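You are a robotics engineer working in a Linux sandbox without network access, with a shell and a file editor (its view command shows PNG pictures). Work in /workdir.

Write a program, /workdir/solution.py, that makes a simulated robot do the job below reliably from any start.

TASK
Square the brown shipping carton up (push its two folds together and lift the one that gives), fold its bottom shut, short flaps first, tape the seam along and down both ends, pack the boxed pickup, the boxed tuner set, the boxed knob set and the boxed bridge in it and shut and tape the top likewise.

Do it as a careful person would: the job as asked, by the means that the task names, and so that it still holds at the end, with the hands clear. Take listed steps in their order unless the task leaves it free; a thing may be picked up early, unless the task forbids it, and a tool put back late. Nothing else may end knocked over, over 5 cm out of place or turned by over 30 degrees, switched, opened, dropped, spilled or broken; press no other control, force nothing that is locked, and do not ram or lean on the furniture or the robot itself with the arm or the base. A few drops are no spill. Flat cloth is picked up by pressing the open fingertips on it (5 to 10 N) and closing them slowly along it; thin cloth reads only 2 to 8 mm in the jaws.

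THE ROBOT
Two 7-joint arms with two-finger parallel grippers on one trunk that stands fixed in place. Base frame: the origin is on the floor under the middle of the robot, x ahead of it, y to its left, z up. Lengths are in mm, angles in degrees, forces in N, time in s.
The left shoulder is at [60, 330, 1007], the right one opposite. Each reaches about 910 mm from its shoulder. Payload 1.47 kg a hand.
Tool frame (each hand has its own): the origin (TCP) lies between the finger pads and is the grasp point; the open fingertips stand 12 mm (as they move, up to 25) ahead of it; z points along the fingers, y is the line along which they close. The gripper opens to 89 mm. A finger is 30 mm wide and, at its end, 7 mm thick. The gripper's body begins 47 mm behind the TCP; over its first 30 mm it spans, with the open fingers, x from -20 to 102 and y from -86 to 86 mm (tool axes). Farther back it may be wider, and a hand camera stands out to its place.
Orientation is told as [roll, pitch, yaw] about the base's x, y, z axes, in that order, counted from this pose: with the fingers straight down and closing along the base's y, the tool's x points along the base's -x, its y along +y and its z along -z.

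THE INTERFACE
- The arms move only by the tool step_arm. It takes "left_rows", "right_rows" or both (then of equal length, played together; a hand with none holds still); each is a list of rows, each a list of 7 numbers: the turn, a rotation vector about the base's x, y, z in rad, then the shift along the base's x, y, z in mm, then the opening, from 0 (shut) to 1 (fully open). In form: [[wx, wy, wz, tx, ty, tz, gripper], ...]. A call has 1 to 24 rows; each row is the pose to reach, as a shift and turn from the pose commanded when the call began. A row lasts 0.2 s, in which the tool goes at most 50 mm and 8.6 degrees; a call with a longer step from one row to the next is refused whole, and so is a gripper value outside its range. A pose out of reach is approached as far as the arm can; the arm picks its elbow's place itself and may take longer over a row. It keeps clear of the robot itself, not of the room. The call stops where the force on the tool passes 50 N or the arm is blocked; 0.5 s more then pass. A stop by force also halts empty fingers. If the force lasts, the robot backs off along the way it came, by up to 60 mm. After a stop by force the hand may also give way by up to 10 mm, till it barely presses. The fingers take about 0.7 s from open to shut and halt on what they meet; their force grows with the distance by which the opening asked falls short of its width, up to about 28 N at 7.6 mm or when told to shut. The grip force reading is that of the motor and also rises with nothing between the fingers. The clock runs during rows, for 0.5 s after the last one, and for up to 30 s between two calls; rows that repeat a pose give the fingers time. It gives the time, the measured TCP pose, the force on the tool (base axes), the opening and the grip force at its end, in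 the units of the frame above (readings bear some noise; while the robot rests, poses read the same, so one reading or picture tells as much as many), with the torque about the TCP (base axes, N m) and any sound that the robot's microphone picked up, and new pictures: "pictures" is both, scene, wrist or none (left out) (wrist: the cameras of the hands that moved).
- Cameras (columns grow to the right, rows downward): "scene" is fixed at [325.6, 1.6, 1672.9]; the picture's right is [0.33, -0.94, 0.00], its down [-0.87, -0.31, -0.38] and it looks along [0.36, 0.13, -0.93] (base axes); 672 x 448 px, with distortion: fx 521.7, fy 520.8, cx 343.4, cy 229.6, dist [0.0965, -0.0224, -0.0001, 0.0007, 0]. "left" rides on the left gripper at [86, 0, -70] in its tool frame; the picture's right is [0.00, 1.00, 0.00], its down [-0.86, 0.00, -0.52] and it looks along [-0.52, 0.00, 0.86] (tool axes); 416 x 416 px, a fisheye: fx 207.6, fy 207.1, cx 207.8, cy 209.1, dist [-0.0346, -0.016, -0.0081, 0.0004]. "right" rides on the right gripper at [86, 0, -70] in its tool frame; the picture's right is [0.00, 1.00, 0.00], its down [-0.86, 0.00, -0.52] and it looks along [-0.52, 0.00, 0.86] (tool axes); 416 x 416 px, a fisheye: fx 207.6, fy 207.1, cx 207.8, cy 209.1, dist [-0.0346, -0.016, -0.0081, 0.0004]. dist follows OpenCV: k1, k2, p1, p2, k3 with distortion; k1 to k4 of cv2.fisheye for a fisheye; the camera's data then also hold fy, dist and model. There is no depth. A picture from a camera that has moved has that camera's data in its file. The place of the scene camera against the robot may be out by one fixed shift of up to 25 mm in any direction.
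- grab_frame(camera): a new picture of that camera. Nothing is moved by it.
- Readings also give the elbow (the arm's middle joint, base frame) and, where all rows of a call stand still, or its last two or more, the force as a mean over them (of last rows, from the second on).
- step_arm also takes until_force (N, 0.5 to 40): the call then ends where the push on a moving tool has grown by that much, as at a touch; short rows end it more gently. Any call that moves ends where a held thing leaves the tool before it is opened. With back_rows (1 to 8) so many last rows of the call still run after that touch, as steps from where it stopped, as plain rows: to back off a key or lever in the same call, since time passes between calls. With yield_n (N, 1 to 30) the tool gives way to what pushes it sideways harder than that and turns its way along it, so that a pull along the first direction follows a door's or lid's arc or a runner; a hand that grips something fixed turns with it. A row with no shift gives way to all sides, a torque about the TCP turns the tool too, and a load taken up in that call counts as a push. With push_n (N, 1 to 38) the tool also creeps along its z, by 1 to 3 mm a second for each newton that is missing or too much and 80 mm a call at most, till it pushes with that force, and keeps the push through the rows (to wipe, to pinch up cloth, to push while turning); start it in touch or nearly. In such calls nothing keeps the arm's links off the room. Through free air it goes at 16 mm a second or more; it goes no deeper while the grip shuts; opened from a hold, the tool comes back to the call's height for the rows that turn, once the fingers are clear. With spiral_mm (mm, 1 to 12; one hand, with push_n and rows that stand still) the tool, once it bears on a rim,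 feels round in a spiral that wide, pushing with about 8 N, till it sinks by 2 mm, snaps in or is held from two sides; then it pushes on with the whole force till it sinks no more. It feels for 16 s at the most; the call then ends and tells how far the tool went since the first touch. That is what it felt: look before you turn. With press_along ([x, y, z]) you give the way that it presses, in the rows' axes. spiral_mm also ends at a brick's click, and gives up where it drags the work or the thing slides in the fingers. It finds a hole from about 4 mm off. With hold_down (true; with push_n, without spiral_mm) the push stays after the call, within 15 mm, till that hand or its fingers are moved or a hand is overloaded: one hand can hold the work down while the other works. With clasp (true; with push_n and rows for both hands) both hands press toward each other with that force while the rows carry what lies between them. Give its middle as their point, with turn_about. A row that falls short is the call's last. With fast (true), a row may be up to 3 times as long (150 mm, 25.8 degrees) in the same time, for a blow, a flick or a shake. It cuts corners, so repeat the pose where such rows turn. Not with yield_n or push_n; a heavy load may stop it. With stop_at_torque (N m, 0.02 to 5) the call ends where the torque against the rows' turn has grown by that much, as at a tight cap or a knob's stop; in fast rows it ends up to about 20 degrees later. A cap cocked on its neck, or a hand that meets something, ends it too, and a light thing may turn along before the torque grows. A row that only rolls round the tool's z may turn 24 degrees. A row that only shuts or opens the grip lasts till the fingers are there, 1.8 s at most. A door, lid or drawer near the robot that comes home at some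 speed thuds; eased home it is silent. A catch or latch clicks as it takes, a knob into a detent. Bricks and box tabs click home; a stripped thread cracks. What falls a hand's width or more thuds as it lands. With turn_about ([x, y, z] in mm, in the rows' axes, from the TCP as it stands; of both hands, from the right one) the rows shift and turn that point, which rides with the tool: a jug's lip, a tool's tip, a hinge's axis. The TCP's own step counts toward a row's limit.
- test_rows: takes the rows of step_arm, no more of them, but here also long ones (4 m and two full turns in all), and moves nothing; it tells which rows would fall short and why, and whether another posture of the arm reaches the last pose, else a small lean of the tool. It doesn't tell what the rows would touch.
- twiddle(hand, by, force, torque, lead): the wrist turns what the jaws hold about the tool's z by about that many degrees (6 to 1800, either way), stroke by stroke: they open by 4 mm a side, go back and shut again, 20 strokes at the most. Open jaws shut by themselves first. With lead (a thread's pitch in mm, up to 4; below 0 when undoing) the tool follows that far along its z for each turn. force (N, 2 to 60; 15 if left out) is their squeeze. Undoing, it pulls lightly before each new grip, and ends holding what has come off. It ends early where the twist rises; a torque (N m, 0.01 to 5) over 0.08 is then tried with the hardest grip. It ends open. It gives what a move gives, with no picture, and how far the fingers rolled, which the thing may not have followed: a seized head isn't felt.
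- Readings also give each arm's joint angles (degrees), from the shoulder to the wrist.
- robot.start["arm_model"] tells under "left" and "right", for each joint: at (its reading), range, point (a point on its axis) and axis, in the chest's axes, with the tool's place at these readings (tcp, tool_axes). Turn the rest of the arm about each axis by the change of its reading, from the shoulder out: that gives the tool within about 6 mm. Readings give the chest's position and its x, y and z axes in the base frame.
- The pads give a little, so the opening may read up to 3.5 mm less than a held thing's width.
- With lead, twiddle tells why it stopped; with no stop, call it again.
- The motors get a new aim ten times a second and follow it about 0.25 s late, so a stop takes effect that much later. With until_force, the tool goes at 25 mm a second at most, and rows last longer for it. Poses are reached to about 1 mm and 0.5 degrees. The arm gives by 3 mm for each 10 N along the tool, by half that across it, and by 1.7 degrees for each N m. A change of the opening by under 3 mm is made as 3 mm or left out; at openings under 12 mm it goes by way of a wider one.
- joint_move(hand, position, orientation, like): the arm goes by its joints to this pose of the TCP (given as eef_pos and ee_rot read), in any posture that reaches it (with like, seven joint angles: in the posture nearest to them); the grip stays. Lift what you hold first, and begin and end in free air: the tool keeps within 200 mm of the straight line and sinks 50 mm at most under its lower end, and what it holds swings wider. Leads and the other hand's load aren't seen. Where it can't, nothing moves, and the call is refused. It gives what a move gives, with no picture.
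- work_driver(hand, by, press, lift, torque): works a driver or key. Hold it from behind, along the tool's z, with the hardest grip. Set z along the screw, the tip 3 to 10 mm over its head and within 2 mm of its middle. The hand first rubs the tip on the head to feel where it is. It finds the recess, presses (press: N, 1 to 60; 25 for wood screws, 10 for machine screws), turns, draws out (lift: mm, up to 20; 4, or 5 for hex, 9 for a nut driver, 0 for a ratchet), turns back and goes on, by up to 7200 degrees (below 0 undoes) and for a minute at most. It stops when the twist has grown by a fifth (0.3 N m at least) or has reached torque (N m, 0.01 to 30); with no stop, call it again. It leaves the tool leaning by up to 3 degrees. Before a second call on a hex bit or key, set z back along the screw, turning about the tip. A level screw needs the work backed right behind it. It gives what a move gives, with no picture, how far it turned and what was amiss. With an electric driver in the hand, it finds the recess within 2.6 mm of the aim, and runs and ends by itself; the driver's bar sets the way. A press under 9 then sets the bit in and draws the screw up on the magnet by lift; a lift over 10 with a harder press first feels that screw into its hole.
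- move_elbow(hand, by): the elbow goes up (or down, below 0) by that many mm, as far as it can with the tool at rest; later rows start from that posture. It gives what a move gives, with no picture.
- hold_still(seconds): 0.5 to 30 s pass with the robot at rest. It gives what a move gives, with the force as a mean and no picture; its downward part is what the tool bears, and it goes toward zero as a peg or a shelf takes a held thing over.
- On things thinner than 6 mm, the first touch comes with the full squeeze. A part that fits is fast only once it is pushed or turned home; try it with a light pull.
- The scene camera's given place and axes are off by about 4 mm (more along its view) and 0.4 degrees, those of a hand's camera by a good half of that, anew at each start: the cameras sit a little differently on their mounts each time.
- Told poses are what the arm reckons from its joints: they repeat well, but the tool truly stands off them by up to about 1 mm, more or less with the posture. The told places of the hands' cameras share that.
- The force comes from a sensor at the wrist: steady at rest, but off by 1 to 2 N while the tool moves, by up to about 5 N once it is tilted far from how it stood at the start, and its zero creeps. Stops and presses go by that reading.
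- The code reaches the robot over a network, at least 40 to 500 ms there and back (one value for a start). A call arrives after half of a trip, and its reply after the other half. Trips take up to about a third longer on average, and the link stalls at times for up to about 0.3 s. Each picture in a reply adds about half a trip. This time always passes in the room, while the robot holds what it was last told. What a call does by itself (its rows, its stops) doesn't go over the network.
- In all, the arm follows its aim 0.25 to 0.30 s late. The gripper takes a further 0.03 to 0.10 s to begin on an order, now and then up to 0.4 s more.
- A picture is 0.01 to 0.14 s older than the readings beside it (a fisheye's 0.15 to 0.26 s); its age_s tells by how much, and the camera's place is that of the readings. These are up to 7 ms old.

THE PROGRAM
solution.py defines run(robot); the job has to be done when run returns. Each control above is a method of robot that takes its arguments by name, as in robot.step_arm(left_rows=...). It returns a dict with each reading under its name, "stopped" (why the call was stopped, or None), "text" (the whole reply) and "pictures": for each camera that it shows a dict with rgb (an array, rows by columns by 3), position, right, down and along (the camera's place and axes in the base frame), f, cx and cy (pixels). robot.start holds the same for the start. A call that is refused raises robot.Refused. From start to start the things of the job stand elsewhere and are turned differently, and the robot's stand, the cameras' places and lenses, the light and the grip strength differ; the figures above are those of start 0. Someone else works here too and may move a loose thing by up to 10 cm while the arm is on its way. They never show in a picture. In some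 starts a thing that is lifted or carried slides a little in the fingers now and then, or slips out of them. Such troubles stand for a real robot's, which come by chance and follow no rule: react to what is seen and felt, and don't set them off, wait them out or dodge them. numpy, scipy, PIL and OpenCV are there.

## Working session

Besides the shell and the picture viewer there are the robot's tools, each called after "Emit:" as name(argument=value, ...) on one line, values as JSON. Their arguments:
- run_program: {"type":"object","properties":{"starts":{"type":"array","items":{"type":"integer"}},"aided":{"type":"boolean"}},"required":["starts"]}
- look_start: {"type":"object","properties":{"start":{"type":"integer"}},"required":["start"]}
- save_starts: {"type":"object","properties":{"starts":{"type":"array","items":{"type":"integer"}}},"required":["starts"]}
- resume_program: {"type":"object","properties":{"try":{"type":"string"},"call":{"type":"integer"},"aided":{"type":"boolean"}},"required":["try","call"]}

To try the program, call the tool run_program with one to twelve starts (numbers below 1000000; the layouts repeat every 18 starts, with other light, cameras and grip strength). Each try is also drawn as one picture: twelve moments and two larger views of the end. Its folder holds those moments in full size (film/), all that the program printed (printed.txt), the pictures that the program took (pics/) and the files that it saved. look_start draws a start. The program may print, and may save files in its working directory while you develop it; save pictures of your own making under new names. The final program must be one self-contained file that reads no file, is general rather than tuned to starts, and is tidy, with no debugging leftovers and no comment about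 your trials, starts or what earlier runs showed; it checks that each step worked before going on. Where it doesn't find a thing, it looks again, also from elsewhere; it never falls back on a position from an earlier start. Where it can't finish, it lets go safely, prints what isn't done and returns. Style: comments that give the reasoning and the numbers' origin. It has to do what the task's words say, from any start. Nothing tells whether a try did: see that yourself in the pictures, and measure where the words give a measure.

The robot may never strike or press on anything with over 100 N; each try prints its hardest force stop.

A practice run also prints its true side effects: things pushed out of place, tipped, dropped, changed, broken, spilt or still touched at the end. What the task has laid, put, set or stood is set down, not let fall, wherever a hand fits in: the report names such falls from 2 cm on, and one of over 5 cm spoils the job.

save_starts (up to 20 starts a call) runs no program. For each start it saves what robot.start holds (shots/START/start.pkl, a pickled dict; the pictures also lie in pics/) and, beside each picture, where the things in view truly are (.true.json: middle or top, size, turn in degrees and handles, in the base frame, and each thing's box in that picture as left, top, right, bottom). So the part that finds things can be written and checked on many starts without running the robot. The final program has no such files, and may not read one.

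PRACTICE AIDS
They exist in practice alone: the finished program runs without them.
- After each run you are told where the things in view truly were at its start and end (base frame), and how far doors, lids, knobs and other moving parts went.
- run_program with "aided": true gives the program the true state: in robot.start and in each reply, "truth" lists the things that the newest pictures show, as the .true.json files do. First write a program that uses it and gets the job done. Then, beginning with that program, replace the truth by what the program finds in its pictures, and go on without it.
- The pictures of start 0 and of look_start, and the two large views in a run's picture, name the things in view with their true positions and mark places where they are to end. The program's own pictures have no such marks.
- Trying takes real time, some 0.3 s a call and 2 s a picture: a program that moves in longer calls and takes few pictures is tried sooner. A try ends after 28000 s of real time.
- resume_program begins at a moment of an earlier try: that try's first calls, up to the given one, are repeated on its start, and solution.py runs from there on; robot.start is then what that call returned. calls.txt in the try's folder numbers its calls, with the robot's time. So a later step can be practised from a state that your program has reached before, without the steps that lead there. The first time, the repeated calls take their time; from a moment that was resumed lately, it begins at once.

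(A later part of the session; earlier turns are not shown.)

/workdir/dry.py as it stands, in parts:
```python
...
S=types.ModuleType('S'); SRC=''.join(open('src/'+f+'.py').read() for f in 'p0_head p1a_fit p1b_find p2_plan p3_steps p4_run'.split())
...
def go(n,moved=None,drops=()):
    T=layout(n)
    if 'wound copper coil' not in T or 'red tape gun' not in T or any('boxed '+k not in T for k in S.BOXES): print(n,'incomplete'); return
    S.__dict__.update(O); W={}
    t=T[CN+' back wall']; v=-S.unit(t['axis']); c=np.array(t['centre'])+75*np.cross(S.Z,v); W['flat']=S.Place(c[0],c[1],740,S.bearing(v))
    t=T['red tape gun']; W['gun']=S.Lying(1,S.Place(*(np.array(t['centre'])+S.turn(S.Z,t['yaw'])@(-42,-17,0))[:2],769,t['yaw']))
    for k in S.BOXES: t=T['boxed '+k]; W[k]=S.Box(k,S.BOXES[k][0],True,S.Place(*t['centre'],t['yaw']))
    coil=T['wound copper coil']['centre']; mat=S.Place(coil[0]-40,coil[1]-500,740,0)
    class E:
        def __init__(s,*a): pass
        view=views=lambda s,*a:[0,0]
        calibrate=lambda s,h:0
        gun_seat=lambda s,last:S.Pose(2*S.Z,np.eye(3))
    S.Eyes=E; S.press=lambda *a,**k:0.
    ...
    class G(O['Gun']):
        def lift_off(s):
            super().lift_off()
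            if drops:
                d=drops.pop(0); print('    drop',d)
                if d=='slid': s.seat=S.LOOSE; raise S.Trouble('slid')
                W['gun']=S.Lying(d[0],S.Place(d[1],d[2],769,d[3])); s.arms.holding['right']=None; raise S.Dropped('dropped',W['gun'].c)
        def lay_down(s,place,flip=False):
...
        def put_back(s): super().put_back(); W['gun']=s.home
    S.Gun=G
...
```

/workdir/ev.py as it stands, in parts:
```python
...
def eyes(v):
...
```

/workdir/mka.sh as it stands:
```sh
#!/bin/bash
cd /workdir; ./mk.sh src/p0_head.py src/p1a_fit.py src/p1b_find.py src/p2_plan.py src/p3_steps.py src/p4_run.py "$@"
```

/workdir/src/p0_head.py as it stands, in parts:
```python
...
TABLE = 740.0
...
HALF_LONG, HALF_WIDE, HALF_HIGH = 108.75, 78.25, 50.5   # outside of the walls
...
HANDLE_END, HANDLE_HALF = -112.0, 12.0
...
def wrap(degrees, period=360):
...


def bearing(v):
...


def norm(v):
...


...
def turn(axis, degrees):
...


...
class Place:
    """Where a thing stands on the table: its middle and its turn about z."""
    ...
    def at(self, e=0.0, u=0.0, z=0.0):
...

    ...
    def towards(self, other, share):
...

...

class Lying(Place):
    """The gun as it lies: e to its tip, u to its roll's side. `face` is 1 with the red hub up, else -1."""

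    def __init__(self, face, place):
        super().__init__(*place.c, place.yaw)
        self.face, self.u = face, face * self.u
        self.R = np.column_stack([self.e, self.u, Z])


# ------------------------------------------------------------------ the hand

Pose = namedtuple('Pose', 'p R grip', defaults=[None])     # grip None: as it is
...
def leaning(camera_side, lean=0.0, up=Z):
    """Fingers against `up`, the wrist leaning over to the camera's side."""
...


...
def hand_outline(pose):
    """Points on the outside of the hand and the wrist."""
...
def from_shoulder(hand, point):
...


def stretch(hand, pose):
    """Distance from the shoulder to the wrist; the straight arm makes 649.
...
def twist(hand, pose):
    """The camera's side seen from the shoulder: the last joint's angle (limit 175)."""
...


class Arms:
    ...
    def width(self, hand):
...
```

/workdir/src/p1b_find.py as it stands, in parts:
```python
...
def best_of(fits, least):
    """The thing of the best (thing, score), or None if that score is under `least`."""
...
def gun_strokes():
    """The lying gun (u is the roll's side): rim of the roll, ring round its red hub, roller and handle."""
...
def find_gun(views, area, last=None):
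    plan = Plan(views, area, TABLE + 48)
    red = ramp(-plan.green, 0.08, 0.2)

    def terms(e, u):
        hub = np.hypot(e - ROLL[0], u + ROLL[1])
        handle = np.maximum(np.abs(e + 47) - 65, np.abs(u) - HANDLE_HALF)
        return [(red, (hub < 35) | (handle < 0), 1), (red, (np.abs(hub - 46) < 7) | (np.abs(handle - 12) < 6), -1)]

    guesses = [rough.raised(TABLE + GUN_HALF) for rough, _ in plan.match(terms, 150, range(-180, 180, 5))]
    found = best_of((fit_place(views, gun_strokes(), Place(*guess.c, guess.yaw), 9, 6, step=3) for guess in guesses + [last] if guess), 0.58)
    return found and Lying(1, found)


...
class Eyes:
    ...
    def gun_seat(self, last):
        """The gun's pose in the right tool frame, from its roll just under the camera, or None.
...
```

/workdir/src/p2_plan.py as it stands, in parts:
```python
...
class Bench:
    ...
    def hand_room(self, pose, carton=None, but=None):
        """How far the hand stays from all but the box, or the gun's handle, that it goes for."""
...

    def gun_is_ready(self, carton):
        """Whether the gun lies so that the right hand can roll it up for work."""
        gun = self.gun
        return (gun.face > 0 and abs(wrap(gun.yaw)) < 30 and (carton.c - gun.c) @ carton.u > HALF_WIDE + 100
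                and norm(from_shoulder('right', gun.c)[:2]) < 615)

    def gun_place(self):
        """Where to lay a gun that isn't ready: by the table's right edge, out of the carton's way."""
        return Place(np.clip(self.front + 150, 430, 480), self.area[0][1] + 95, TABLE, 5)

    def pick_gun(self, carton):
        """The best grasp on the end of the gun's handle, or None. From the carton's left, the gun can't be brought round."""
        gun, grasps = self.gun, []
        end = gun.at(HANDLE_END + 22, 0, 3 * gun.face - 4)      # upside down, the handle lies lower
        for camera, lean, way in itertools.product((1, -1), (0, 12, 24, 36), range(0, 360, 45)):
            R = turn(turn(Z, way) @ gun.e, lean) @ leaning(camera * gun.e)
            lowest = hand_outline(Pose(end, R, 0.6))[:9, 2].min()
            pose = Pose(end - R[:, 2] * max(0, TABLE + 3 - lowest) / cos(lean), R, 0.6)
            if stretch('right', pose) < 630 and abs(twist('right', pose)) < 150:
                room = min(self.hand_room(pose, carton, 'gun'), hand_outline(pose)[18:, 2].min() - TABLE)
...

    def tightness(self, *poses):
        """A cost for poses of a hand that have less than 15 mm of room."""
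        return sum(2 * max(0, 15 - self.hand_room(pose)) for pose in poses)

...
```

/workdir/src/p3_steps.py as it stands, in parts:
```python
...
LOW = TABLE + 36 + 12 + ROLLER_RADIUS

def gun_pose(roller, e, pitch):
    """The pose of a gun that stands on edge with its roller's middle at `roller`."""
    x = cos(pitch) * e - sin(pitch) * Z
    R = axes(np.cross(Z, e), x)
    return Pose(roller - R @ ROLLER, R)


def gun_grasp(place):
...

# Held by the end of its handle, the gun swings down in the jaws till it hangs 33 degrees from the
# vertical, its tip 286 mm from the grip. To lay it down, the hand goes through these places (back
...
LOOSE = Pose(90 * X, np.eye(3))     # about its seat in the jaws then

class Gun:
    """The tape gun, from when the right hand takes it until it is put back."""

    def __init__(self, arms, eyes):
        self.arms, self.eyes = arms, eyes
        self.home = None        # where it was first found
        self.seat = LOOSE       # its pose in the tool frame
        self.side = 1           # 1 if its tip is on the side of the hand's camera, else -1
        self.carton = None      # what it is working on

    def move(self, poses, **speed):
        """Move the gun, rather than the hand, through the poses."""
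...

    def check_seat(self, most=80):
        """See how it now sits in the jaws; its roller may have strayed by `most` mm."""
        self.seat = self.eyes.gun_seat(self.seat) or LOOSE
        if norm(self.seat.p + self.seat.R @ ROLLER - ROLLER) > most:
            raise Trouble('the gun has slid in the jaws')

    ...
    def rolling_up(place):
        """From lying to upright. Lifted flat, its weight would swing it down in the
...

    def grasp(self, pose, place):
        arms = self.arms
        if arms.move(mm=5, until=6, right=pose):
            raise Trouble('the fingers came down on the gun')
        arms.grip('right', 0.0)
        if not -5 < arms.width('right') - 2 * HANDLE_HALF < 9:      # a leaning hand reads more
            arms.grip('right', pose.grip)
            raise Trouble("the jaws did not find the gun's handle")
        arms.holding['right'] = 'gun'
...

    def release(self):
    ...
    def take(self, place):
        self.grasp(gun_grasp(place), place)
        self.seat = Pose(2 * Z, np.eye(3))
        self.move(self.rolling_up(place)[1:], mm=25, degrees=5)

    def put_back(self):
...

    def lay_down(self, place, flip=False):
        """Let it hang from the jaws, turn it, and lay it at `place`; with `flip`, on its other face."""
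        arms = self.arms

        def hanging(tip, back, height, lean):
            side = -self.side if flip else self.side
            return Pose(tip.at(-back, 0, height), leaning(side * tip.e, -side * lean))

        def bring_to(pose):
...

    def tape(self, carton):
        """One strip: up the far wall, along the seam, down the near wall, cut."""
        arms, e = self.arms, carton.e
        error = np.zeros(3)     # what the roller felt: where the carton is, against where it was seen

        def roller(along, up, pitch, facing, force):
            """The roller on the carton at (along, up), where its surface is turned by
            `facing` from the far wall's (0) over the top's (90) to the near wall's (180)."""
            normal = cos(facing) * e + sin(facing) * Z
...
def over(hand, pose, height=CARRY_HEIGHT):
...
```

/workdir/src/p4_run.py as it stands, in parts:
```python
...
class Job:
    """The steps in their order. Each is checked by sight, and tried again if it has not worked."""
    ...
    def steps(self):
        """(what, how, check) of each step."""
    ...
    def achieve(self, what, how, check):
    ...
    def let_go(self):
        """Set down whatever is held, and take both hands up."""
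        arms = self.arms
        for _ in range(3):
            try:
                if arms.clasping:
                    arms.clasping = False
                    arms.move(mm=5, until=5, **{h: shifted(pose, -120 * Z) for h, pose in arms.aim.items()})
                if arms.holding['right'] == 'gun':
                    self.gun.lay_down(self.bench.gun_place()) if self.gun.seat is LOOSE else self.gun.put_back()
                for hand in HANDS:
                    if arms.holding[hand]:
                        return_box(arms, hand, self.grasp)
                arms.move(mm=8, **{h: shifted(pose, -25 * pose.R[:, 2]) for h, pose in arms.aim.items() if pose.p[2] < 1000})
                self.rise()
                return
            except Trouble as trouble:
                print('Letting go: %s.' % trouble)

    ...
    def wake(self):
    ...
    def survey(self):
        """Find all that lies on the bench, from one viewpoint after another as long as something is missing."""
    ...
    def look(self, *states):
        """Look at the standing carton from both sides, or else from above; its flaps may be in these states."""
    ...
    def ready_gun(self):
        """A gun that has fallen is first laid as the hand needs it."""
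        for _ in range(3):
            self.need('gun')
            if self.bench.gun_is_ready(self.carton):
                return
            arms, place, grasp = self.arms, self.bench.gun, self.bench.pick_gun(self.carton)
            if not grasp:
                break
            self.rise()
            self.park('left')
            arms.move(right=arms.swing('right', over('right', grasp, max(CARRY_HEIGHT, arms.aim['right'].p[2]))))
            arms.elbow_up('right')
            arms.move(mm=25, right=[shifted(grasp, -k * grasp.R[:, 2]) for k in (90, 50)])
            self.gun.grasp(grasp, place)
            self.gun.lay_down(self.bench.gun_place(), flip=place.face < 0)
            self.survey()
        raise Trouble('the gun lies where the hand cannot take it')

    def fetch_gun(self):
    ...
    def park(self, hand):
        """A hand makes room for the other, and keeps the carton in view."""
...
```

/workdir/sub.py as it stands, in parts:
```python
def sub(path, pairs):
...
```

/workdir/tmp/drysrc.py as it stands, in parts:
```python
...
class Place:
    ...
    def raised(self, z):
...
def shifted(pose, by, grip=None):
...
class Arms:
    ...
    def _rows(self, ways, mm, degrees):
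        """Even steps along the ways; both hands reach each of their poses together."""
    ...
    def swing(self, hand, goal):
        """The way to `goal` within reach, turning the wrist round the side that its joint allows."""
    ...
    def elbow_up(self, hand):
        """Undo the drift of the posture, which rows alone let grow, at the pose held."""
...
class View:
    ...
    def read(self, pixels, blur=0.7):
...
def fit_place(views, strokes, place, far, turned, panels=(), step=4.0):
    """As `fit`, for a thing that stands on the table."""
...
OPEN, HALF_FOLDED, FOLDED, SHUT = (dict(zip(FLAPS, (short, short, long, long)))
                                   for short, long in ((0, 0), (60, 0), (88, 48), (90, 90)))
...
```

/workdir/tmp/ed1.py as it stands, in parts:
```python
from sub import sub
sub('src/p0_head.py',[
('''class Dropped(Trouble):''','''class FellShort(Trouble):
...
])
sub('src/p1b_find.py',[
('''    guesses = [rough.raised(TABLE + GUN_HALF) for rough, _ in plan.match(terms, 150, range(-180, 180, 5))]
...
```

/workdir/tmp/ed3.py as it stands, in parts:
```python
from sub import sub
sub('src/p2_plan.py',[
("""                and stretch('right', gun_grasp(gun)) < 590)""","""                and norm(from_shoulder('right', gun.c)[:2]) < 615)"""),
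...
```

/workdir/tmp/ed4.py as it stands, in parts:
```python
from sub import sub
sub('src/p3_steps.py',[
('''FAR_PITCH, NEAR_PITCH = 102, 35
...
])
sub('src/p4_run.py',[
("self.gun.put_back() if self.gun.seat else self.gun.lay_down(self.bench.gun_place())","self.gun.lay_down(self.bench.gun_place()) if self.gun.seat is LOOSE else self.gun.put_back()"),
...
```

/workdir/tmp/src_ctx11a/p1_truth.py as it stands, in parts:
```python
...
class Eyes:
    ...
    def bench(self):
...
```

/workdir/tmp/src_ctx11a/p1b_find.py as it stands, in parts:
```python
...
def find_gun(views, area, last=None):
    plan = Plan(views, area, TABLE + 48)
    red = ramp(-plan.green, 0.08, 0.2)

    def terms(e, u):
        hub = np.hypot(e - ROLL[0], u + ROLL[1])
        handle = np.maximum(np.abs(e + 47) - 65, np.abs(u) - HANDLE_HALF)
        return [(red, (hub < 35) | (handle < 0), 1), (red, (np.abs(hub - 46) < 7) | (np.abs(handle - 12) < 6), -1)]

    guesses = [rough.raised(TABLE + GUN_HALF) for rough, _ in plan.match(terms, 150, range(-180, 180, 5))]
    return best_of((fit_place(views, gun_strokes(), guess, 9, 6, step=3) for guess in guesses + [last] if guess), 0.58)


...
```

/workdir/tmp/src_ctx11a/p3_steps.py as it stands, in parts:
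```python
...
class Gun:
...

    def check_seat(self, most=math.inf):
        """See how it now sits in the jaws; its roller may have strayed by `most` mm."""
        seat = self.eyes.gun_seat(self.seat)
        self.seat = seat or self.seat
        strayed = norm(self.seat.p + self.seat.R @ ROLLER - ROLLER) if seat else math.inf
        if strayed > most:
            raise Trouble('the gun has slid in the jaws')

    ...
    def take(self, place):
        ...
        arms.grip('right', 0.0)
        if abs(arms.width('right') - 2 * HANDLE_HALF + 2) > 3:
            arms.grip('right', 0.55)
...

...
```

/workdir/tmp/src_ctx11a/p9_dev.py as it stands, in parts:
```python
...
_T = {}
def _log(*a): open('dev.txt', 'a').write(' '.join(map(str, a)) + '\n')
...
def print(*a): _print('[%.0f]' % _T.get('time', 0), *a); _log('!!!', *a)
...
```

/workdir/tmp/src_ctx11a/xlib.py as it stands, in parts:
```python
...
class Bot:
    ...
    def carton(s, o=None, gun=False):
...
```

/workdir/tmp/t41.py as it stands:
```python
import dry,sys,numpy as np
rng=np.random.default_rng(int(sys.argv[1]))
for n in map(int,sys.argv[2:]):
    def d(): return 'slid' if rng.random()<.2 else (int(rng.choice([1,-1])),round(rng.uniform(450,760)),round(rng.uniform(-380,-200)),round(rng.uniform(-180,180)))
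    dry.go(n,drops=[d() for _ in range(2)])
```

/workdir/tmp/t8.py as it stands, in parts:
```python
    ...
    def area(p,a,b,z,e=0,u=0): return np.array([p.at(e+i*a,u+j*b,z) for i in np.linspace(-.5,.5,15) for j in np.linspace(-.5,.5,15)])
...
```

```bash
cd /workdir && cp -r src tmp/src_ctx11b && cat > tmp/ed5.py <<'E'
from sub import sub
import re
def cut(path,a,b,new=''):
    s=open(path).read(); i=s.index(a); j=s.index(b,i); open(path,'w').write(s[:i]+new+s[j:])
cut('src/p0_head.py','class Lying(Place):','# ------------------------------------------------------------------ the hand')
sub('src/p1b_find.py',[('''    found = best_of((fit_place(views, gun_strokes(), Place(*guess.c, guess.yaw), 9, 6, step=3) for guess in guesses + [last] if guess), 0.58)
    return found and Lying(1, found)
''','''    return best_of((fit_place(views, gun_strokes(), guess, 9, 6, step=3) for guess in guesses + [last] if guess), 0.58)
''')])
cut('src/p2_plan.py','    def gun_is_ready','    def tightness','''    def gun_is_ready(self, carton):
        """Whether the gun lies so that the right hand can roll it up for work."""
        gun = self.gun
        return (abs(wrap(gun.yaw)) < 30 and (carton.c - gun.c) @ carton.u > HALF_WIDE + 100
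                and norm(from_shoulder('right', gun.c)[:2]) < 615)

    def way_to_gun(self, carton):
        """(grasp, goal) to bring a gun that isn't ready to the table's right edge, or None."""
        gun, ways = self.gun, []
        # With its camera away from the tip, the hand can't turn it all the way at one go.
        for (camera, yaw), lean in itertools.product(((1, 5), (-1, 40)), (0, 18, -18, 35, -35)):
            pose = Pose(gun.c + 3 * Z, leaning(camera * gun.e, lean), 0.6)
            room = min(self.hand_room(pose, carton, 'gun'), hand_outline(pose)[9:, 2].min() - TABLE)
            if room > 2 and stretch('right', pose) < 630 and abs(twist('right', pose)) < 150:
                goal = Place(np.clip(self.front + 150, 430, 480), self.area[0][1] + 95, gun.c[2], yaw)
                ways.append(((pose, goal), 10 * camera - abs(lean)))
        return best_of(ways, -math.inf) if (gun.c - carton.c) @ carton.u < 0 else None

''')
cut('src/p3_steps.py','# Held by the end of its handle','def gun_pose' if False else 'class Gun:')
cut('src/p3_steps.py','    def lay_down','    def tape(self, carton)','''    def relay(self, grasp, start, goal):
        """Take the lying gun just over the table from one place to another, round the side that the wrist allows."""
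        def pose(share, turned, up):
            R = turn(Z, share * turned)
            return Pose(start.towards(goal, share).at(z=up) + R @ (grasp.p - start.c), R @ grasp.R)

        def heading(pose):
            return twist('right', pose) + bearing(from_shoulder('right', pose.p))

        self.grasp(grasp)
        turned = heading(pose(1, goal.yaw - start.yaw, 0)) - heading(grasp)
        self.arms.move(mm=15, degrees=4, right=[pose(k / 8, turned, 10) for k in range(9)] + [pose(1, turned, 0)])
        self.release()

''')
sub('src/p3_steps.py',[
('''        self.seat = LOOSE       # its pose in the tool frame
        self.side = 1           # 1 if its tip is on the side of the hand's camera, else -1
''','''        self.seat = None        # its pose in the tool frame; None while it is only shifted
'''),
('def check_seat(self, most=80):','def check_seat(self, most=math.inf):'),
('''        self.seat = self.eyes.gun_seat(self.seat) or LOOSE
''','''        # The roll is out of the camera's sight only if the grip is near the handle's end.
        self.seat = self.eyes.gun_seat(self.seat) or Pose(85 * X, np.eye(3))
'''),
('def grasp(self, pose, place):','def grasp(self, pose):'),
("if not -5 < arms.width('right') - 2 * HANDLE_HALF < 9:      # a leaning hand reads more","if abs(arms.width('right') - 2 * HANDLE_HALF + 2) > 3:"),
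("        self.seat, self.side, self.carton = LOOSE, np.sign(pose.R[:, 0] @ place.e), None\n","        self.seat = self.carton = None\n"),
("self.grasp(gun_grasp(place), place)","self.grasp(gun_grasp(place))"),
])
sub('src/p4_run.py',[
("self.gun.lay_down(self.bench.gun_place()) if self.gun.seat is LOOSE else self.gun.put_back()","self.gun.put_back() if self.gun.seat else self.gun.release()"),
('''            arms, place, grasp = self.arms, self.bench.gun, self.bench.pick_gun(self.carton)
            if not grasp:
                break
''','''            arms, way = self.arms, self.bench.way_to_gun(self.carton)
            if not way:
                break
            grasp, goal = way
'''),
('''            self.gun.grasp(grasp, place)
            self.gun.lay_down(self.bench.gun_place(), flip=place.face < 0)
''','''            self.gun.relay(grasp, self.bench.gun, goal)
'''),
])
sub('dry.py',[("S.Lying(1,S.Place(*(np.array(t['centre'])+S.turn(S.Z,t['yaw'])@(-42,-17,0))[:2],769,t['yaw']))","S.Place(*(np.array(t['centre'])+S.turn(S.Z,t['yaw'])@(-42,-17,0))[:2],769,t['yaw'])"),
("s.seat=S.LOOSE;","s.seat=S.Pose(85*S.X,np.eye(3));"),("S.Lying(d[0],S.Place(d[1],d[2],769,d[3]))","S.Place(d[1],d[2],769,d[3])"),
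("""        def lay_down(s,place,flip=False):
            print('    lay_down',place,flip,s.side); super().lay_down(place,flip); W['gun']=S.Lying(1,S.Place(*place.c[:2],769,place.yaw+30*(s.side<0)))
""","""        def relay(s,grasp,a,b):
            print('    relay',a,b,round(S.math.degrees(S.math.acos(-grasp.R[2,2])))); super().relay(grasp,a,b); W['gun']=b
""")])
E
./py tmp/ed5.py && sed -n '/^FAR_PITCH/,/^class Gun/p' src/p3_steps.py && ./py tmp/t41.py 1 0 3 14 7 11 9 2 2>&1 | grep -v "pull\|flat\|Trying to tape.*dropped\|drop (" | cut -c1-200
```

```text
FAR_PITCH, NEAR_PITCH = 102, 35
# The gun is heavy, rolls when it falls and lives by the table's edge, so
# it is carried low: with its roller 12 mm over the highest box.
LOW = TABLE + 36 + 12 + ROLLER_RADIUS


def gun_pose(roller, e, pitch):
    """The pose of a gun that stands on edge with its roller's middle at `roller`."""
    x = cos(pitch) * e - sin(pitch) * Z
    R = axes(np.cross(Z, e), x)
    return Pose(roller - R @ ROLLER, R)


def gun_grasp(place):
    return Pose(place.c + 2 * Z, leaning(place.e), 0.55)


class Gun:
#### start 0
    relay (495, -209) turned -68 (480, -250) turned 5 0
    relay (707, -306) turned 18 (480, -250) turned 5 0
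    site (550, 60) turned -6 time 576 calls 284
#### start 3
    drop slid
Trying to tape the bottom: slid.
    shift (410, 110) turned 0 (500, 70) turned -6
    relay (552, -238) turned -71 (430, -300) turned 5 0
    site (410, 110) turned 0 time 524 calls 255
#### start 14
    relay (492, -307) turned -107 (480, -250) turned 5 0
    relay (537, -293) turned 173 (480, -250) turned 40 0
    relay (480, -250) turned 40 (480, -250) turned 5 0
    site (450, 100) turned -6 time 609 calls 289
    ! grasp_box:1584 l stretch 637
#### start 7
    relay (675, -283) turned -80 (480, -400) turned 5 0
    drop slid
Trying to tape the top: slid.
    site (500, 40) turned -6 time 532 calls 261
#### start 11
    relay (486, -268) turned 100 (480, -400) turned 5 0
    relay (734, -373) turned 10 (480, -400) turned 5 0
    site (500, -20) turned -12 time 562 calls 281
    ! tape:1533 r 6 j4 0 1 [9, -35, 45, 175, 152, 74, -20]
#### start 9
    relay (649, -227) turned 33 (480, -350) turned 5 0
    relay (710, -288) turned 4 (480, -350) turned 5 0
    site (490, 40) turned -6 time 536 calls 260
    ! grasp_box:1584 l stretch 637
#### start 2
    relay (704, -257) turned 103 (480, -450) turned 5 0
    drop slid
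Trying to tape the top: slid.
    site (530, -80) turned 0 time 528 calls 255
```

```bash
cd /workdir && cat > src/x3.py <<'E'


def run(robot):
    job = Job(robot); arms = job.arms; gun = job.gun
    job.wake()
    job.achieve(*job.steps()[0])
    rng = np.random.default_rng(int(job.bench.gun.c[0] * 10))
    def pics():
        _T.pop('red tape gun', None); job.survey()
        t = _T.get('red tape gun'); _log('   TRUE', t and (t['centre'], t['yaw'], t['tilt']))
        if 'gun' in job.unseen:
            robot.grab_frame(camera='scene'); raise KeyError('gun lost')
    def slip(way):
        rows = arms._rows({'right': way}, 30, 6); n = int(rng.integers(1, len(rows) - 2)); m = int(rng.integers(1, 4))
        _log('slip at row', n, 'of', len(rows), 'for', m, rows[n - 1]['right'].p.round())
        arms.move(right=[r['right']._replace(grip=0.31 if n <= i < n + m else 0.0) for i, r in enumerate(rows + rows[-1:] * 2)])
    try:
      for k in range(7):
        _log('== cycle', k)
        try:
            job.look(OPEN); job.park('left'); c = job.carton
            if k == 0:
                grasp, g = job.bench.way_to_gun(c)
                arms.move(right=arms.swing('right', over('right', grasp, 1040))); arms.elbow_up('right')
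                arms.move(mm=25, right=[shifted(grasp, -k * grasp.R[:, 2]) for k in (90, 50)])
                gun.relay(grasp, job.bench.gun, Place(*g.at(rng.uniform(60, 130), rng.uniform(20, 40)), rng.choice([-1, 1]) * rng.uniform(120, 150)))
            else:
                job.fetch_gun()
                out = [gun_pose(c.raised(LOW).at(150, -150), c.e, 75), gun_pose(c.raised(LOW).at(140, -20), c.e, 95)]
                back = [gun_pose(c.raised(LOW).at(40, -155), c.e, 45), gun.rolling_up(gun.home)[-1]]
                if k % 2:
                    slip(out); gun.carton = c; gun.check_seat(18)
                else:
                    gun.move(back[:1]); slip(back[1:]); gun.put_back()
        except Trouble as t:
            print(t)
        job.let_go(); pics()
        try:
            if not job.bench.gun_is_ready(job.carton): job.look(OPEN); job.ready_gun(); pics()
        except Trouble as t:
            print('recovery:', t); job.let_go(); pics()
            try: job.ready_gun()
            except Trouble as t: print('recovery 2:', t); robot.grab_frame(camera='scene'); return
    except KeyError as e: print(e)
E
./mka.sh src/p9_dev.py src/x3.py
```

```text
built
```

Emit:
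run_program(starts=[9,2,10,11], aided=true)

```text
start 9: the program ran to its end; ended at 435 s after 233 calls; force stops 0; side effects: none; picture: runs/050_start9/film.png
truly, at the start (base frame, mm): boxed pickup middle [624.0, 225.0, 758.0], turned -115.0 degrees; brown shipping carton inside top [450.0, 33.0, 818.0], turned -104.0 degrees; boxed tuner set middle [712.0, 43.0, 757.0], turned -86.0 degrees; boxed knob set middle [693.0, -93.0, 755.0], turned 67.0 degrees; boxed bridge middle [708.0, -205.0, 754.0], turned -69.0 degrees; brown shipping carton back wall middle [458.0, -123.0, 751.0], turned to 178.0 degrees (shut 90.0, open 0.0); brown shipping carton back bottom flap middle [371.0, -102.0, 751.0], turned to 0.0 degrees (shut 90.0, open 0.0); brown shipping carton back top flap middle [544.0, -144.0, 751.0], turned to 0.0 degrees (shut 90.0, open 0.0); brown shipping carton left bottom flap middle [417.0, 72.0, 748.0], turned to 0.0 degrees (shut 90.0, open 0.0); red tape gun middle [505.0, -347.0, 769.0], turned 0.0 degrees; brown shipping carton front bottom flap middle [407.0, 44.0, 742.0], turned to 0.0 degrees (shut 90.0, open 0.0); brown shipping carton left wall middle [500.0, 52.0, 748.0], turned to 2.0 degrees (shut 90.0, open 0.0); brown shipping carton front top flap middle [579.0, 2.0, 742.0], turned to 0.0 degrees (shut 90.0, open 0.0); brown shipping carton left top flap middle [583.0, 32.0, 748.0], turned to 0.0 degrees (shut 90.0, open 0.0); wound copper coil middle [605.0, 400.0, 746.0], turned -90.0 degrees; flat ceramic magnet middle [655.0, 400.0, 743.0], turned -90.0 degrees
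truly, at the end (base frame, mm): brown shipping carton middle [498.0, 116.0, 866.0], turned 178.0 degrees; boxed pickup middle [624.0, 225.0, 758.0], turned -115.0 degrees; brown shipping carton inside top [496.0, 40.0, 911.0], turned 178.0 degrees; boxed tuner set middle [712.0, 43.0, 757.0], turned -86.0 degrees; boxed knob set middle [710.0, -91.0, 755.0], turned 82.0 degrees; boxed bridge middle [708.0, -205.0, 754.0], turned -69.0 degrees; brown shipping carton front bottom flap middle [498.0, 116.0, 955.0], turned to 0.0 degrees (shut 90.0, open 0.0); brown shipping carton back bottom flap middle [481.0, -36.0, 955.0], turned to 0.0 degrees (shut 90.0, open 0.0); brown shipping carton left bottom flap middle [596.0, 36.0, 951.0], turned to 0.0 degrees (shut 90.0, open 0.0); brown shipping carton right bottom flap middle [383.0, 44.0, 951.0], turned to 0.5 degrees (shut 90.0, open 0.0); brown shipping carton back wall middle [481.0, -36.0, 866.0], turned to 94.7 degrees (shut 90.0, open 0.0); brown shipping carton left wall middle [596.0, 36.0, 866.0], turned to 85.3 degrees (shut 90.0, open 0.0); brown shipping carton right wall middle [383.0, 43.0, 866.0], turned to 85.3 degrees (shut 90.0, open 0.0); brown shipping carton front top flap middle [498.0, 115.0, 778.0], turned to 1.9 degrees (shut 90.0, open 0.0); red tape gun middle [505.0, -346.0, 769.0], turned 0.0 degrees; brown shipping carton back top flap middle [481.0, -36.0, 778.0], turned to 0.0 degrees (shut 90.0, open 0.0)
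truly, parts that move: brown shipping carton back wall turns from 90 (shut) to 0 (open) degrees: 178 at the start, 45 to 178 on the way, 94.7 at the end; brown shipping carton back bottom flap turns from 90 (shut) to 0 (open) degrees: 0 at the start, 0 to 0 on the way, 0 at the end; brown shipping carton back top flap turns from 90 (shut) to 0 (open) degrees: 0 at the start, 0 to 0 on the way, 0 at the end; brown shipping carton left bottom flap turns from 90 (shut) to 0 (open) degrees: 0 at the start, 0 to 0 on the way, 0 at the end; brown shipping carton front bottom flap turns from 90 (shut) to 0 (open) degrees: 0 at the start, 0 to 0 on the way, 0 at the end; brown shipping carton left wall turns from 90 (shut) to 0 (open) degrees: 2 at the start, 2 to 135 on the way, 85.3 at the end; brown shipping carton front top flap turns from 90 (shut) to 0 (open) degrees: 0 at the start, 0 to 2 on the way, 1.9 at the end; brown shipping carton left top flap turns from 90 (shut) to 0 (open) degrees: 0 at the start, 0 to 0 on the way, 0 at the end
[166] the gun has slid in the jaws
[361] the gun has slid in the jaws

start 2: the program ran to its end; ended at 512 s after 277 calls; force stops 0; side effects: none; picture: runs/050_start2/film.png
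truly, at the start (base frame, mm): brown shipping carton middle [476.0, -118.0, 742.0], turned -82.0 degrees; boxed pickup middle [536.0, 107.0, 758.0], turned -160.0 degrees; brown shipping carton inside top [432.0, -124.0, 818.0], turned -82.0 degrees; boxed tuner set middle [686.0, 133.0, 757.0], turned -130.0 degrees; boxed knob set middle [726.0, -194.0, 755.0], turned 38.0 degrees; boxed bridge middle [756.0, -336.0, 754.0], turned -128.0 degrees; brown shipping carton back bottom flap middle [409.0, -279.0, 751.0], turned to 0.0 degrees (shut 90.0, open 0.0); brown shipping carton back wall middle [497.0, -266.0, 751.0], turned to 178.0 degrees (shut 90.0, open 0.0); red tape gun middle [528.0, -424.0, 769.0], turned -8.0 degrees; wound copper coil middle [605.0, 300.0, 746.0], turned -90.0 degrees; flat ceramic magnet middle [655.0, 300.0, 743.0], turned -90.0 degrees; brown shipping carton back top flap middle [585.0, -254.0, 751.0], turned to 0.0 degrees (shut 90.0, open 0.0); brown shipping carton left top flap middle [556.0, -76.0, 748.0], turned to 0.0 degrees (shut 90.0, open 0.0); brown shipping carton front bottom flap middle [388.0, -130.0, 742.0], turned to 0.0 degrees (shut 90.0, open 0.0); brown shipping carton left wall middle [472.0, -88.0, 748.0], turned to 2.0 degrees (shut 90.0, open 0.0); brown shipping carton left bottom flap middle [388.0, -100.0, 748.0], turned to 0.0 degrees (shut 90.0, open 0.0)
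truly, at the end (base frame, mm): brown shipping carton middle [531.0, 7.0, 866.0], turned -180.0 degrees; boxed pickup middle [536.0, 107.0, 758.0], turned -160.0 degrees; brown shipping carton inside top [532.0, -70.0, 911.0], turned -180.0 degrees; boxed tuner set middle [686.0, 133.0, 757.0], turned -130.0 degrees; boxed knob set middle [753.0, -175.0, 755.0], turned 37.0 degrees; boxed bridge middle [756.0, -336.0, 754.0], turned -128.0 degrees; brown shipping carton back bottom flap middle [525.0, -147.0, 955.0], turned to 0.0 degrees (shut 90.0, open 0.0); brown shipping carton right bottom flap middle [421.0, -70.0, 951.0], turned to 0.0 degrees (shut 90.0, open 0.0); brown shipping carton back wall middle [525.0, -147.0, 866.0], turned to 92.8 degrees (shut 90.0, open 0.0); brown shipping carton left bottom flap middle [635.0, -70.0, 951.0], turned to 0.0 degrees (shut 90.0, open 0.0); brown shipping carton front bottom flap middle [531.0, 7.0, 955.0], turned to 0.0 degrees (shut 90.0, open 0.0); brown shipping carton right wall middle [421.0, -70.0, 866.0], turned to 87.2 degrees (shut 90.0, open 0.0); brown shipping carton left wall middle [635.0, -70.0, 866.0], turned to 87.2 degrees (shut 90.0, open 0.0); brown shipping carton back top flap middle [525.0, -147.0, 778.0], turned to -0.1 degrees (shut 90.0, open 0.0); brown shipping carton right top flap middle [421.0, -70.0, 782.0], turned to 0.0 degrees (shut 90.0, open 0.0); brown shipping carton left top flap middle [635.0, -70.0, 782.0], turned to 0.5 degrees (shut 90.0, open 0.0)
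truly, parts that move: brown shipping carton back bottom flap turns from 90 (shut) to 0 (open) degrees: 0 at the start, 0 to 0 on the way, 0 at the end; brown shipping carton back wall turns from 90 (shut) to 0 (open) degrees: 178 at the start, 45 to 178 on the way, 92.8 at the end; brown shipping carton back top flap turns from 90 (shut) to 0 (open) degrees: 0 at the start, -0.1 to 0 on the way, -0.1 at the end; brown shipping carton left top flap turns from 90 (shut) to 0 (open) degrees: 0 at the start, 0 to 0.5 on the way, 0.5 at the end; brown shipping carton front bottom flap turns from 90 (shut) to 0 (open) degrees: 0 at the start, 0 to 0 on the way, 0 at the end; brown shipping carton left wall turns from 90 (shut) to 0 (open) degrees: 2 at the start, 2 to 135 on the way, 87.2 at the end; brown shipping carton left bottom flap turns from 90 (shut) to 0 (open) degrees: 0 at the start, 0 to 0 on the way, 0 at the end; brown shipping carton front top flap turns from 90 (shut) to 0 (open) degrees: 0 at the start, 0 to 0.4 on the way, 0.4 at the end
[230] the gun has slid in the jaws
[332] the gun has slid in the jaws
[438] the gun has slid in the jaws

start 10: the program ran to its end; ended at 456 s after 251 calls; force stops 0; side effects: none; picture: runs/050_start10/film.png
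truly, at the start (base frame, mm): boxed pickup middle [724.0, 174.0, 758.0], turned 34.0 degrees; brown shipping carton inside top [442.0, -9.0, 818.0], turned -81.0 degrees; boxed tuner set middle [726.0, 24.0, 757.0], turned 28.0 degrees; boxed knob set middle [686.0, -97.0, 755.0], turned -83.0 degrees; boxed bridge middle [721.0, -213.0, 754.0], turned -50.0 degrees; brown shipping carton left wall middle [481.0, 27.0, 748.0], turned to 2.0 degrees (shut 90.0, open 0.0); brown shipping carton left bottom flap middle [397.0, 14.0, 748.0], turned to 0.0 degrees (shut 90.0, open 0.0); brown shipping carton left top flap middle [565.0, 40.0, 748.0], turned to 0.0 degrees (shut 90.0, open 0.0); brown shipping carton back bottom flap middle [421.0, -164.0, 751.0], turned to 0.0 degrees (shut 90.0, open 0.0); brown shipping carton front bottom flap middle [398.0, -16.0, 742.0], turned to 0.0 degrees (shut 90.0, open 0.0); brown shipping carton front top flap middle [573.0, 11.0, 742.0], turned to 0.0 degrees (shut 90.0, open 0.0); brown shipping carton back wall middle [509.0, -151.0, 751.0], turned to 178.0 degrees (shut 90.0, open 0.0); brown shipping carton back top flap middle [597.0, -137.0, 751.0], turned to 0.0 degrees (shut 90.0, open 0.0); red tape gun middle [565.0, -370.0, 769.0], turned 6.0 degrees; wound copper coil middle [605.0, 350.0, 746.0], turned -90.0 degrees; flat ceramic magnet middle [655.0, 350.0, 743.0], turned -90.0 degrees
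truly, at the end (base frame, mm): brown shipping carton middle [498.0, 136.0, 866.0], turned -179.0 degrees; boxed pickup middle [724.0, 174.0, 758.0], turned 34.0 degrees; brown shipping carton inside top [500.0, 60.0, 911.0], turned -179.0 degrees; boxed tuner set middle [727.0, 24.0, 757.0], turned 28.0 degrees; boxed knob set middle [686.0, -97.0, 755.0], turned -83.0 degrees; boxed bridge middle [721.0, -213.0, 754.0], turned -50.0 degrees; brown shipping carton front bottom flap middle [498.0, 136.0, 955.0], turned to 0.0 degrees (shut 90.0, open 0.0); brown shipping carton left bottom flap middle [598.0, 62.0, 951.0], turned to 0.0 degrees (shut 90.0, open 0.0); brown shipping carton back bottom flap middle [484.0, -17.0, 955.0], turned to 0.0 degrees (shut 90.0, open 0.0); brown shipping carton right bottom flap middle [384.0, 58.0, 951.0], turned to 0.0 degrees (shut 90.0, open 0.0); brown shipping carton left wall middle [598.0, 62.0, 866.0], turned to 82.9 degrees (shut 90.0, open 0.0); brown shipping carton back wall middle [484.0, -17.0, 866.0], turned to 97.1 degrees (shut 90.0, open 0.0); brown shipping carton right wall middle [384.0, 58.0, 866.0], turned to 82.9 degrees (shut 90.0, open 0.0); brown shipping carton front top flap middle [498.0, 136.0, 778.0], turned to 0.9 degrees (shut 90.0, open 0.0); brown shipping carton left top flap middle [598.0, 62.0, 782.0], turned to 0.0 degrees (shut 90.0, open 0.0); brown shipping carton back top flap middle [484.0, -17.0, 778.0], turned to -0.0 degrees (shut 90.0, open 0.0)
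truly, parts that move: brown shipping carton left wall turns from 90 (shut) to 0 (open) degrees: 2 at the start, 2 to 135 on the way, 82.9 at the end; brown shipping carton left bottom flap turns from 90 (shut) to 0 (open) degrees: 0 at the start, 0 to 0 on the way, 0 at the end; brown shipping carton left top flap turns from 90 (shut) to 0 (open) degrees: 0 at the start, 0 to 0 on the way, 0 at the end; brown shipping carton back bottom flap turns from 90 (shut) to 0 (open) degrees: 0 at the start, 0 to 0 on the way, 0 at the end; brown shipping carton front bottom flap turns from 90 (shut) to 0 (open) degrees: 0 at the start, 0 to 0 on the way, 0 at the end; brown shipping carton front top flap turns from 90 (shut) to 0 (open) degrees: 0 at the start, 0 to 1 on the way, 0.9 at the end; brown shipping carton back wall turns from 90 (shut) to 0 (open) degrees: 178 at the start, 45 to 178 on the way, 97.1 at the end; brown shipping carton back top flap turns from 90 (shut) to 0 (open) degrees: 0 at the start, -0.1 to 0 on the way, -0 at the end
[183] the gun has slid in the jaws
[282] the gun has slid in the jaws
[384] the gun has slid in the jaws

start 11: the program ran to its end; ended at 478 s after 260 calls; force stops 0; side effects: none; picture: runs/050_start11/film.png
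truly, at the start (base frame, mm): boxed pickup middle [640.0, 157.0, 758.0], turned 39.0 degrees; brown shipping carton inside top [508.0, -37.0, 818.0], turned -83.0 degrees; boxed tuner set middle [772.0, 50.0, 757.0], turned 0.0 degrees; boxed knob set middle [758.0, -42.0, 755.0], turned 152.0 degrees; boxed bridge middle [770.0, -293.0, 754.0], turned 107.0 degrees; brown shipping carton back bottom flap middle [484.0, -191.0, 751.0], turned to 0.0 degrees (shut 90.0, open 0.0); brown shipping carton back wall middle [572.0, -180.0, 751.0], turned to 178.0 degrees (shut 90.0, open 0.0); brown shipping carton left bottom flap middle [464.0, -12.0, 748.0], turned to 0.0 degrees (shut 90.0, open 0.0); red tape gun middle [556.0, -345.0, 769.0], turned -8.0 degrees; brown shipping carton front bottom flap middle [464.0, -43.0, 742.0], turned to 0.0 degrees (shut 90.0, open 0.0); brown shipping carton left wall middle [548.0, -1.0, 748.0], turned to 2.0 degrees (shut 90.0, open 0.0); brown shipping carton left top flap middle [632.0, 10.0, 748.0], turned to 0.0 degrees (shut 90.0, open 0.0); brown shipping carton back top flap middle [660.0, -168.0, 751.0], turned to 0.0 degrees (shut 90.0, open 0.0); wound copper coil middle [655.0, 350.0, 746.0], turned -90.0 degrees; brown shipping carton front top flap middle [640.0, -20.0, 742.0], turned to 0.0 degrees (shut 90.0, open 0.0); flat ceramic magnet middle [705.0, 350.0, 743.0], turned -90.0 degrees
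truly, at the end (base frame, mm): brown shipping carton middle [516.0, 55.0, 866.0], turned 168.0 degrees; boxed pickup middle [640.0, 157.0, 758.0], turned 39.0 degrees; brown shipping carton inside top [500.0, -20.0, 911.0], turned 168.0 degrees; boxed tuner set middle [772.0, 50.0, 757.0], turned 0.0 degrees; boxed knob set middle [758.0, -42.0, 755.0], turned 152.0 degrees; boxed bridge middle [770.0, -293.0, 754.0], turned 107.0 degrees; brown shipping carton back bottom flap middle [484.0, -95.0, 955.0], turned to 0.3 degrees (shut 90.0, open 0.0); brown shipping carton front bottom flap middle [516.0, 55.0, 955.0], turned to 0.0 degrees (shut 90.0, open 0.0); brown shipping carton left bottom flap middle [605.0, -42.0, 951.0], turned to 0.3 degrees (shut 90.0, open 0.0); brown shipping carton back wall middle [484.0, -95.0, 866.0], turned to 90.2 degrees (shut 90.0, open 0.0); brown shipping carton right bottom flap middle [395.0, 2.0, 951.0], turned to 0.0 degrees (shut 90.0, open 0.0); brown shipping carton left wall middle [605.0, -42.0, 866.0], turned to 89.8 degrees (shut 90.0, open 0.0); brown shipping carton back top flap middle [484.0, -95.0, 778.0], turned to 0.0 degrees (shut 90.0, open 0.0); brown shipping carton right wall middle [395.0, 1.0, 866.0], turned to 89.8 degrees (shut 90.0, open 0.0); brown shipping carton front top flap middle [516.0, 55.0, 778.0], turned to 0.2 degrees (shut 90.0, open 0.0); brown shipping carton left top flap middle [605.0, -42.0, 782.0], turned to 0.0 degrees (shut 90.0, open 0.0)
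truly, parts that move: brown shipping carton back bottom flap turns from 90 (shut) to 0 (open) degrees: 0 at the start, 0 to 0.3 on the way, 0.3 at the end; brown shipping carton back wall turns from 90 (shut) to 0 (open) degrees: 178 at the start, 45 to 178 on the way, 90.2 at the end; brown shipping carton left bottom flap turns from 90 (shut) to 0 (open) degrees: 0 at the start, 0 to 0.4 on the way, 0.3 at the end; brown shipping carton front bottom flap turns from 90 (shut) to 0 (open) degrees: 0 at the start, 0 to 0 on the way, 0 at the end; brown shipping carton left wall turns from 90 (shut) to 0 (open) degrees: 2 at the start, 2 to 135 on the way, 89.8 at the end; brown shipping carton left top flap turns from 90 (shut) to 0 (open) degrees: 0 at the start, 0 to 0 on the way, 0 at the end; brown shipping carton back top flap turns from 90 (shut) to 0 (open) degrees: 0 at the start, 0 to 0 on the way, 0 at the end; brown shipping carton front top flap turns from 90 (shut) to 0 (open) degrees: 0 at the start, 0 to 0.2 on the way, 0.2 at the end
[196] the gun has slid in the jaws
[296] the gun has slid in the jaws
[397] the gun has slid in the jaws
[404] Letting go: the right hand fell short of its pose.
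[404] Letting go: the right hand fell short of its pose.
```

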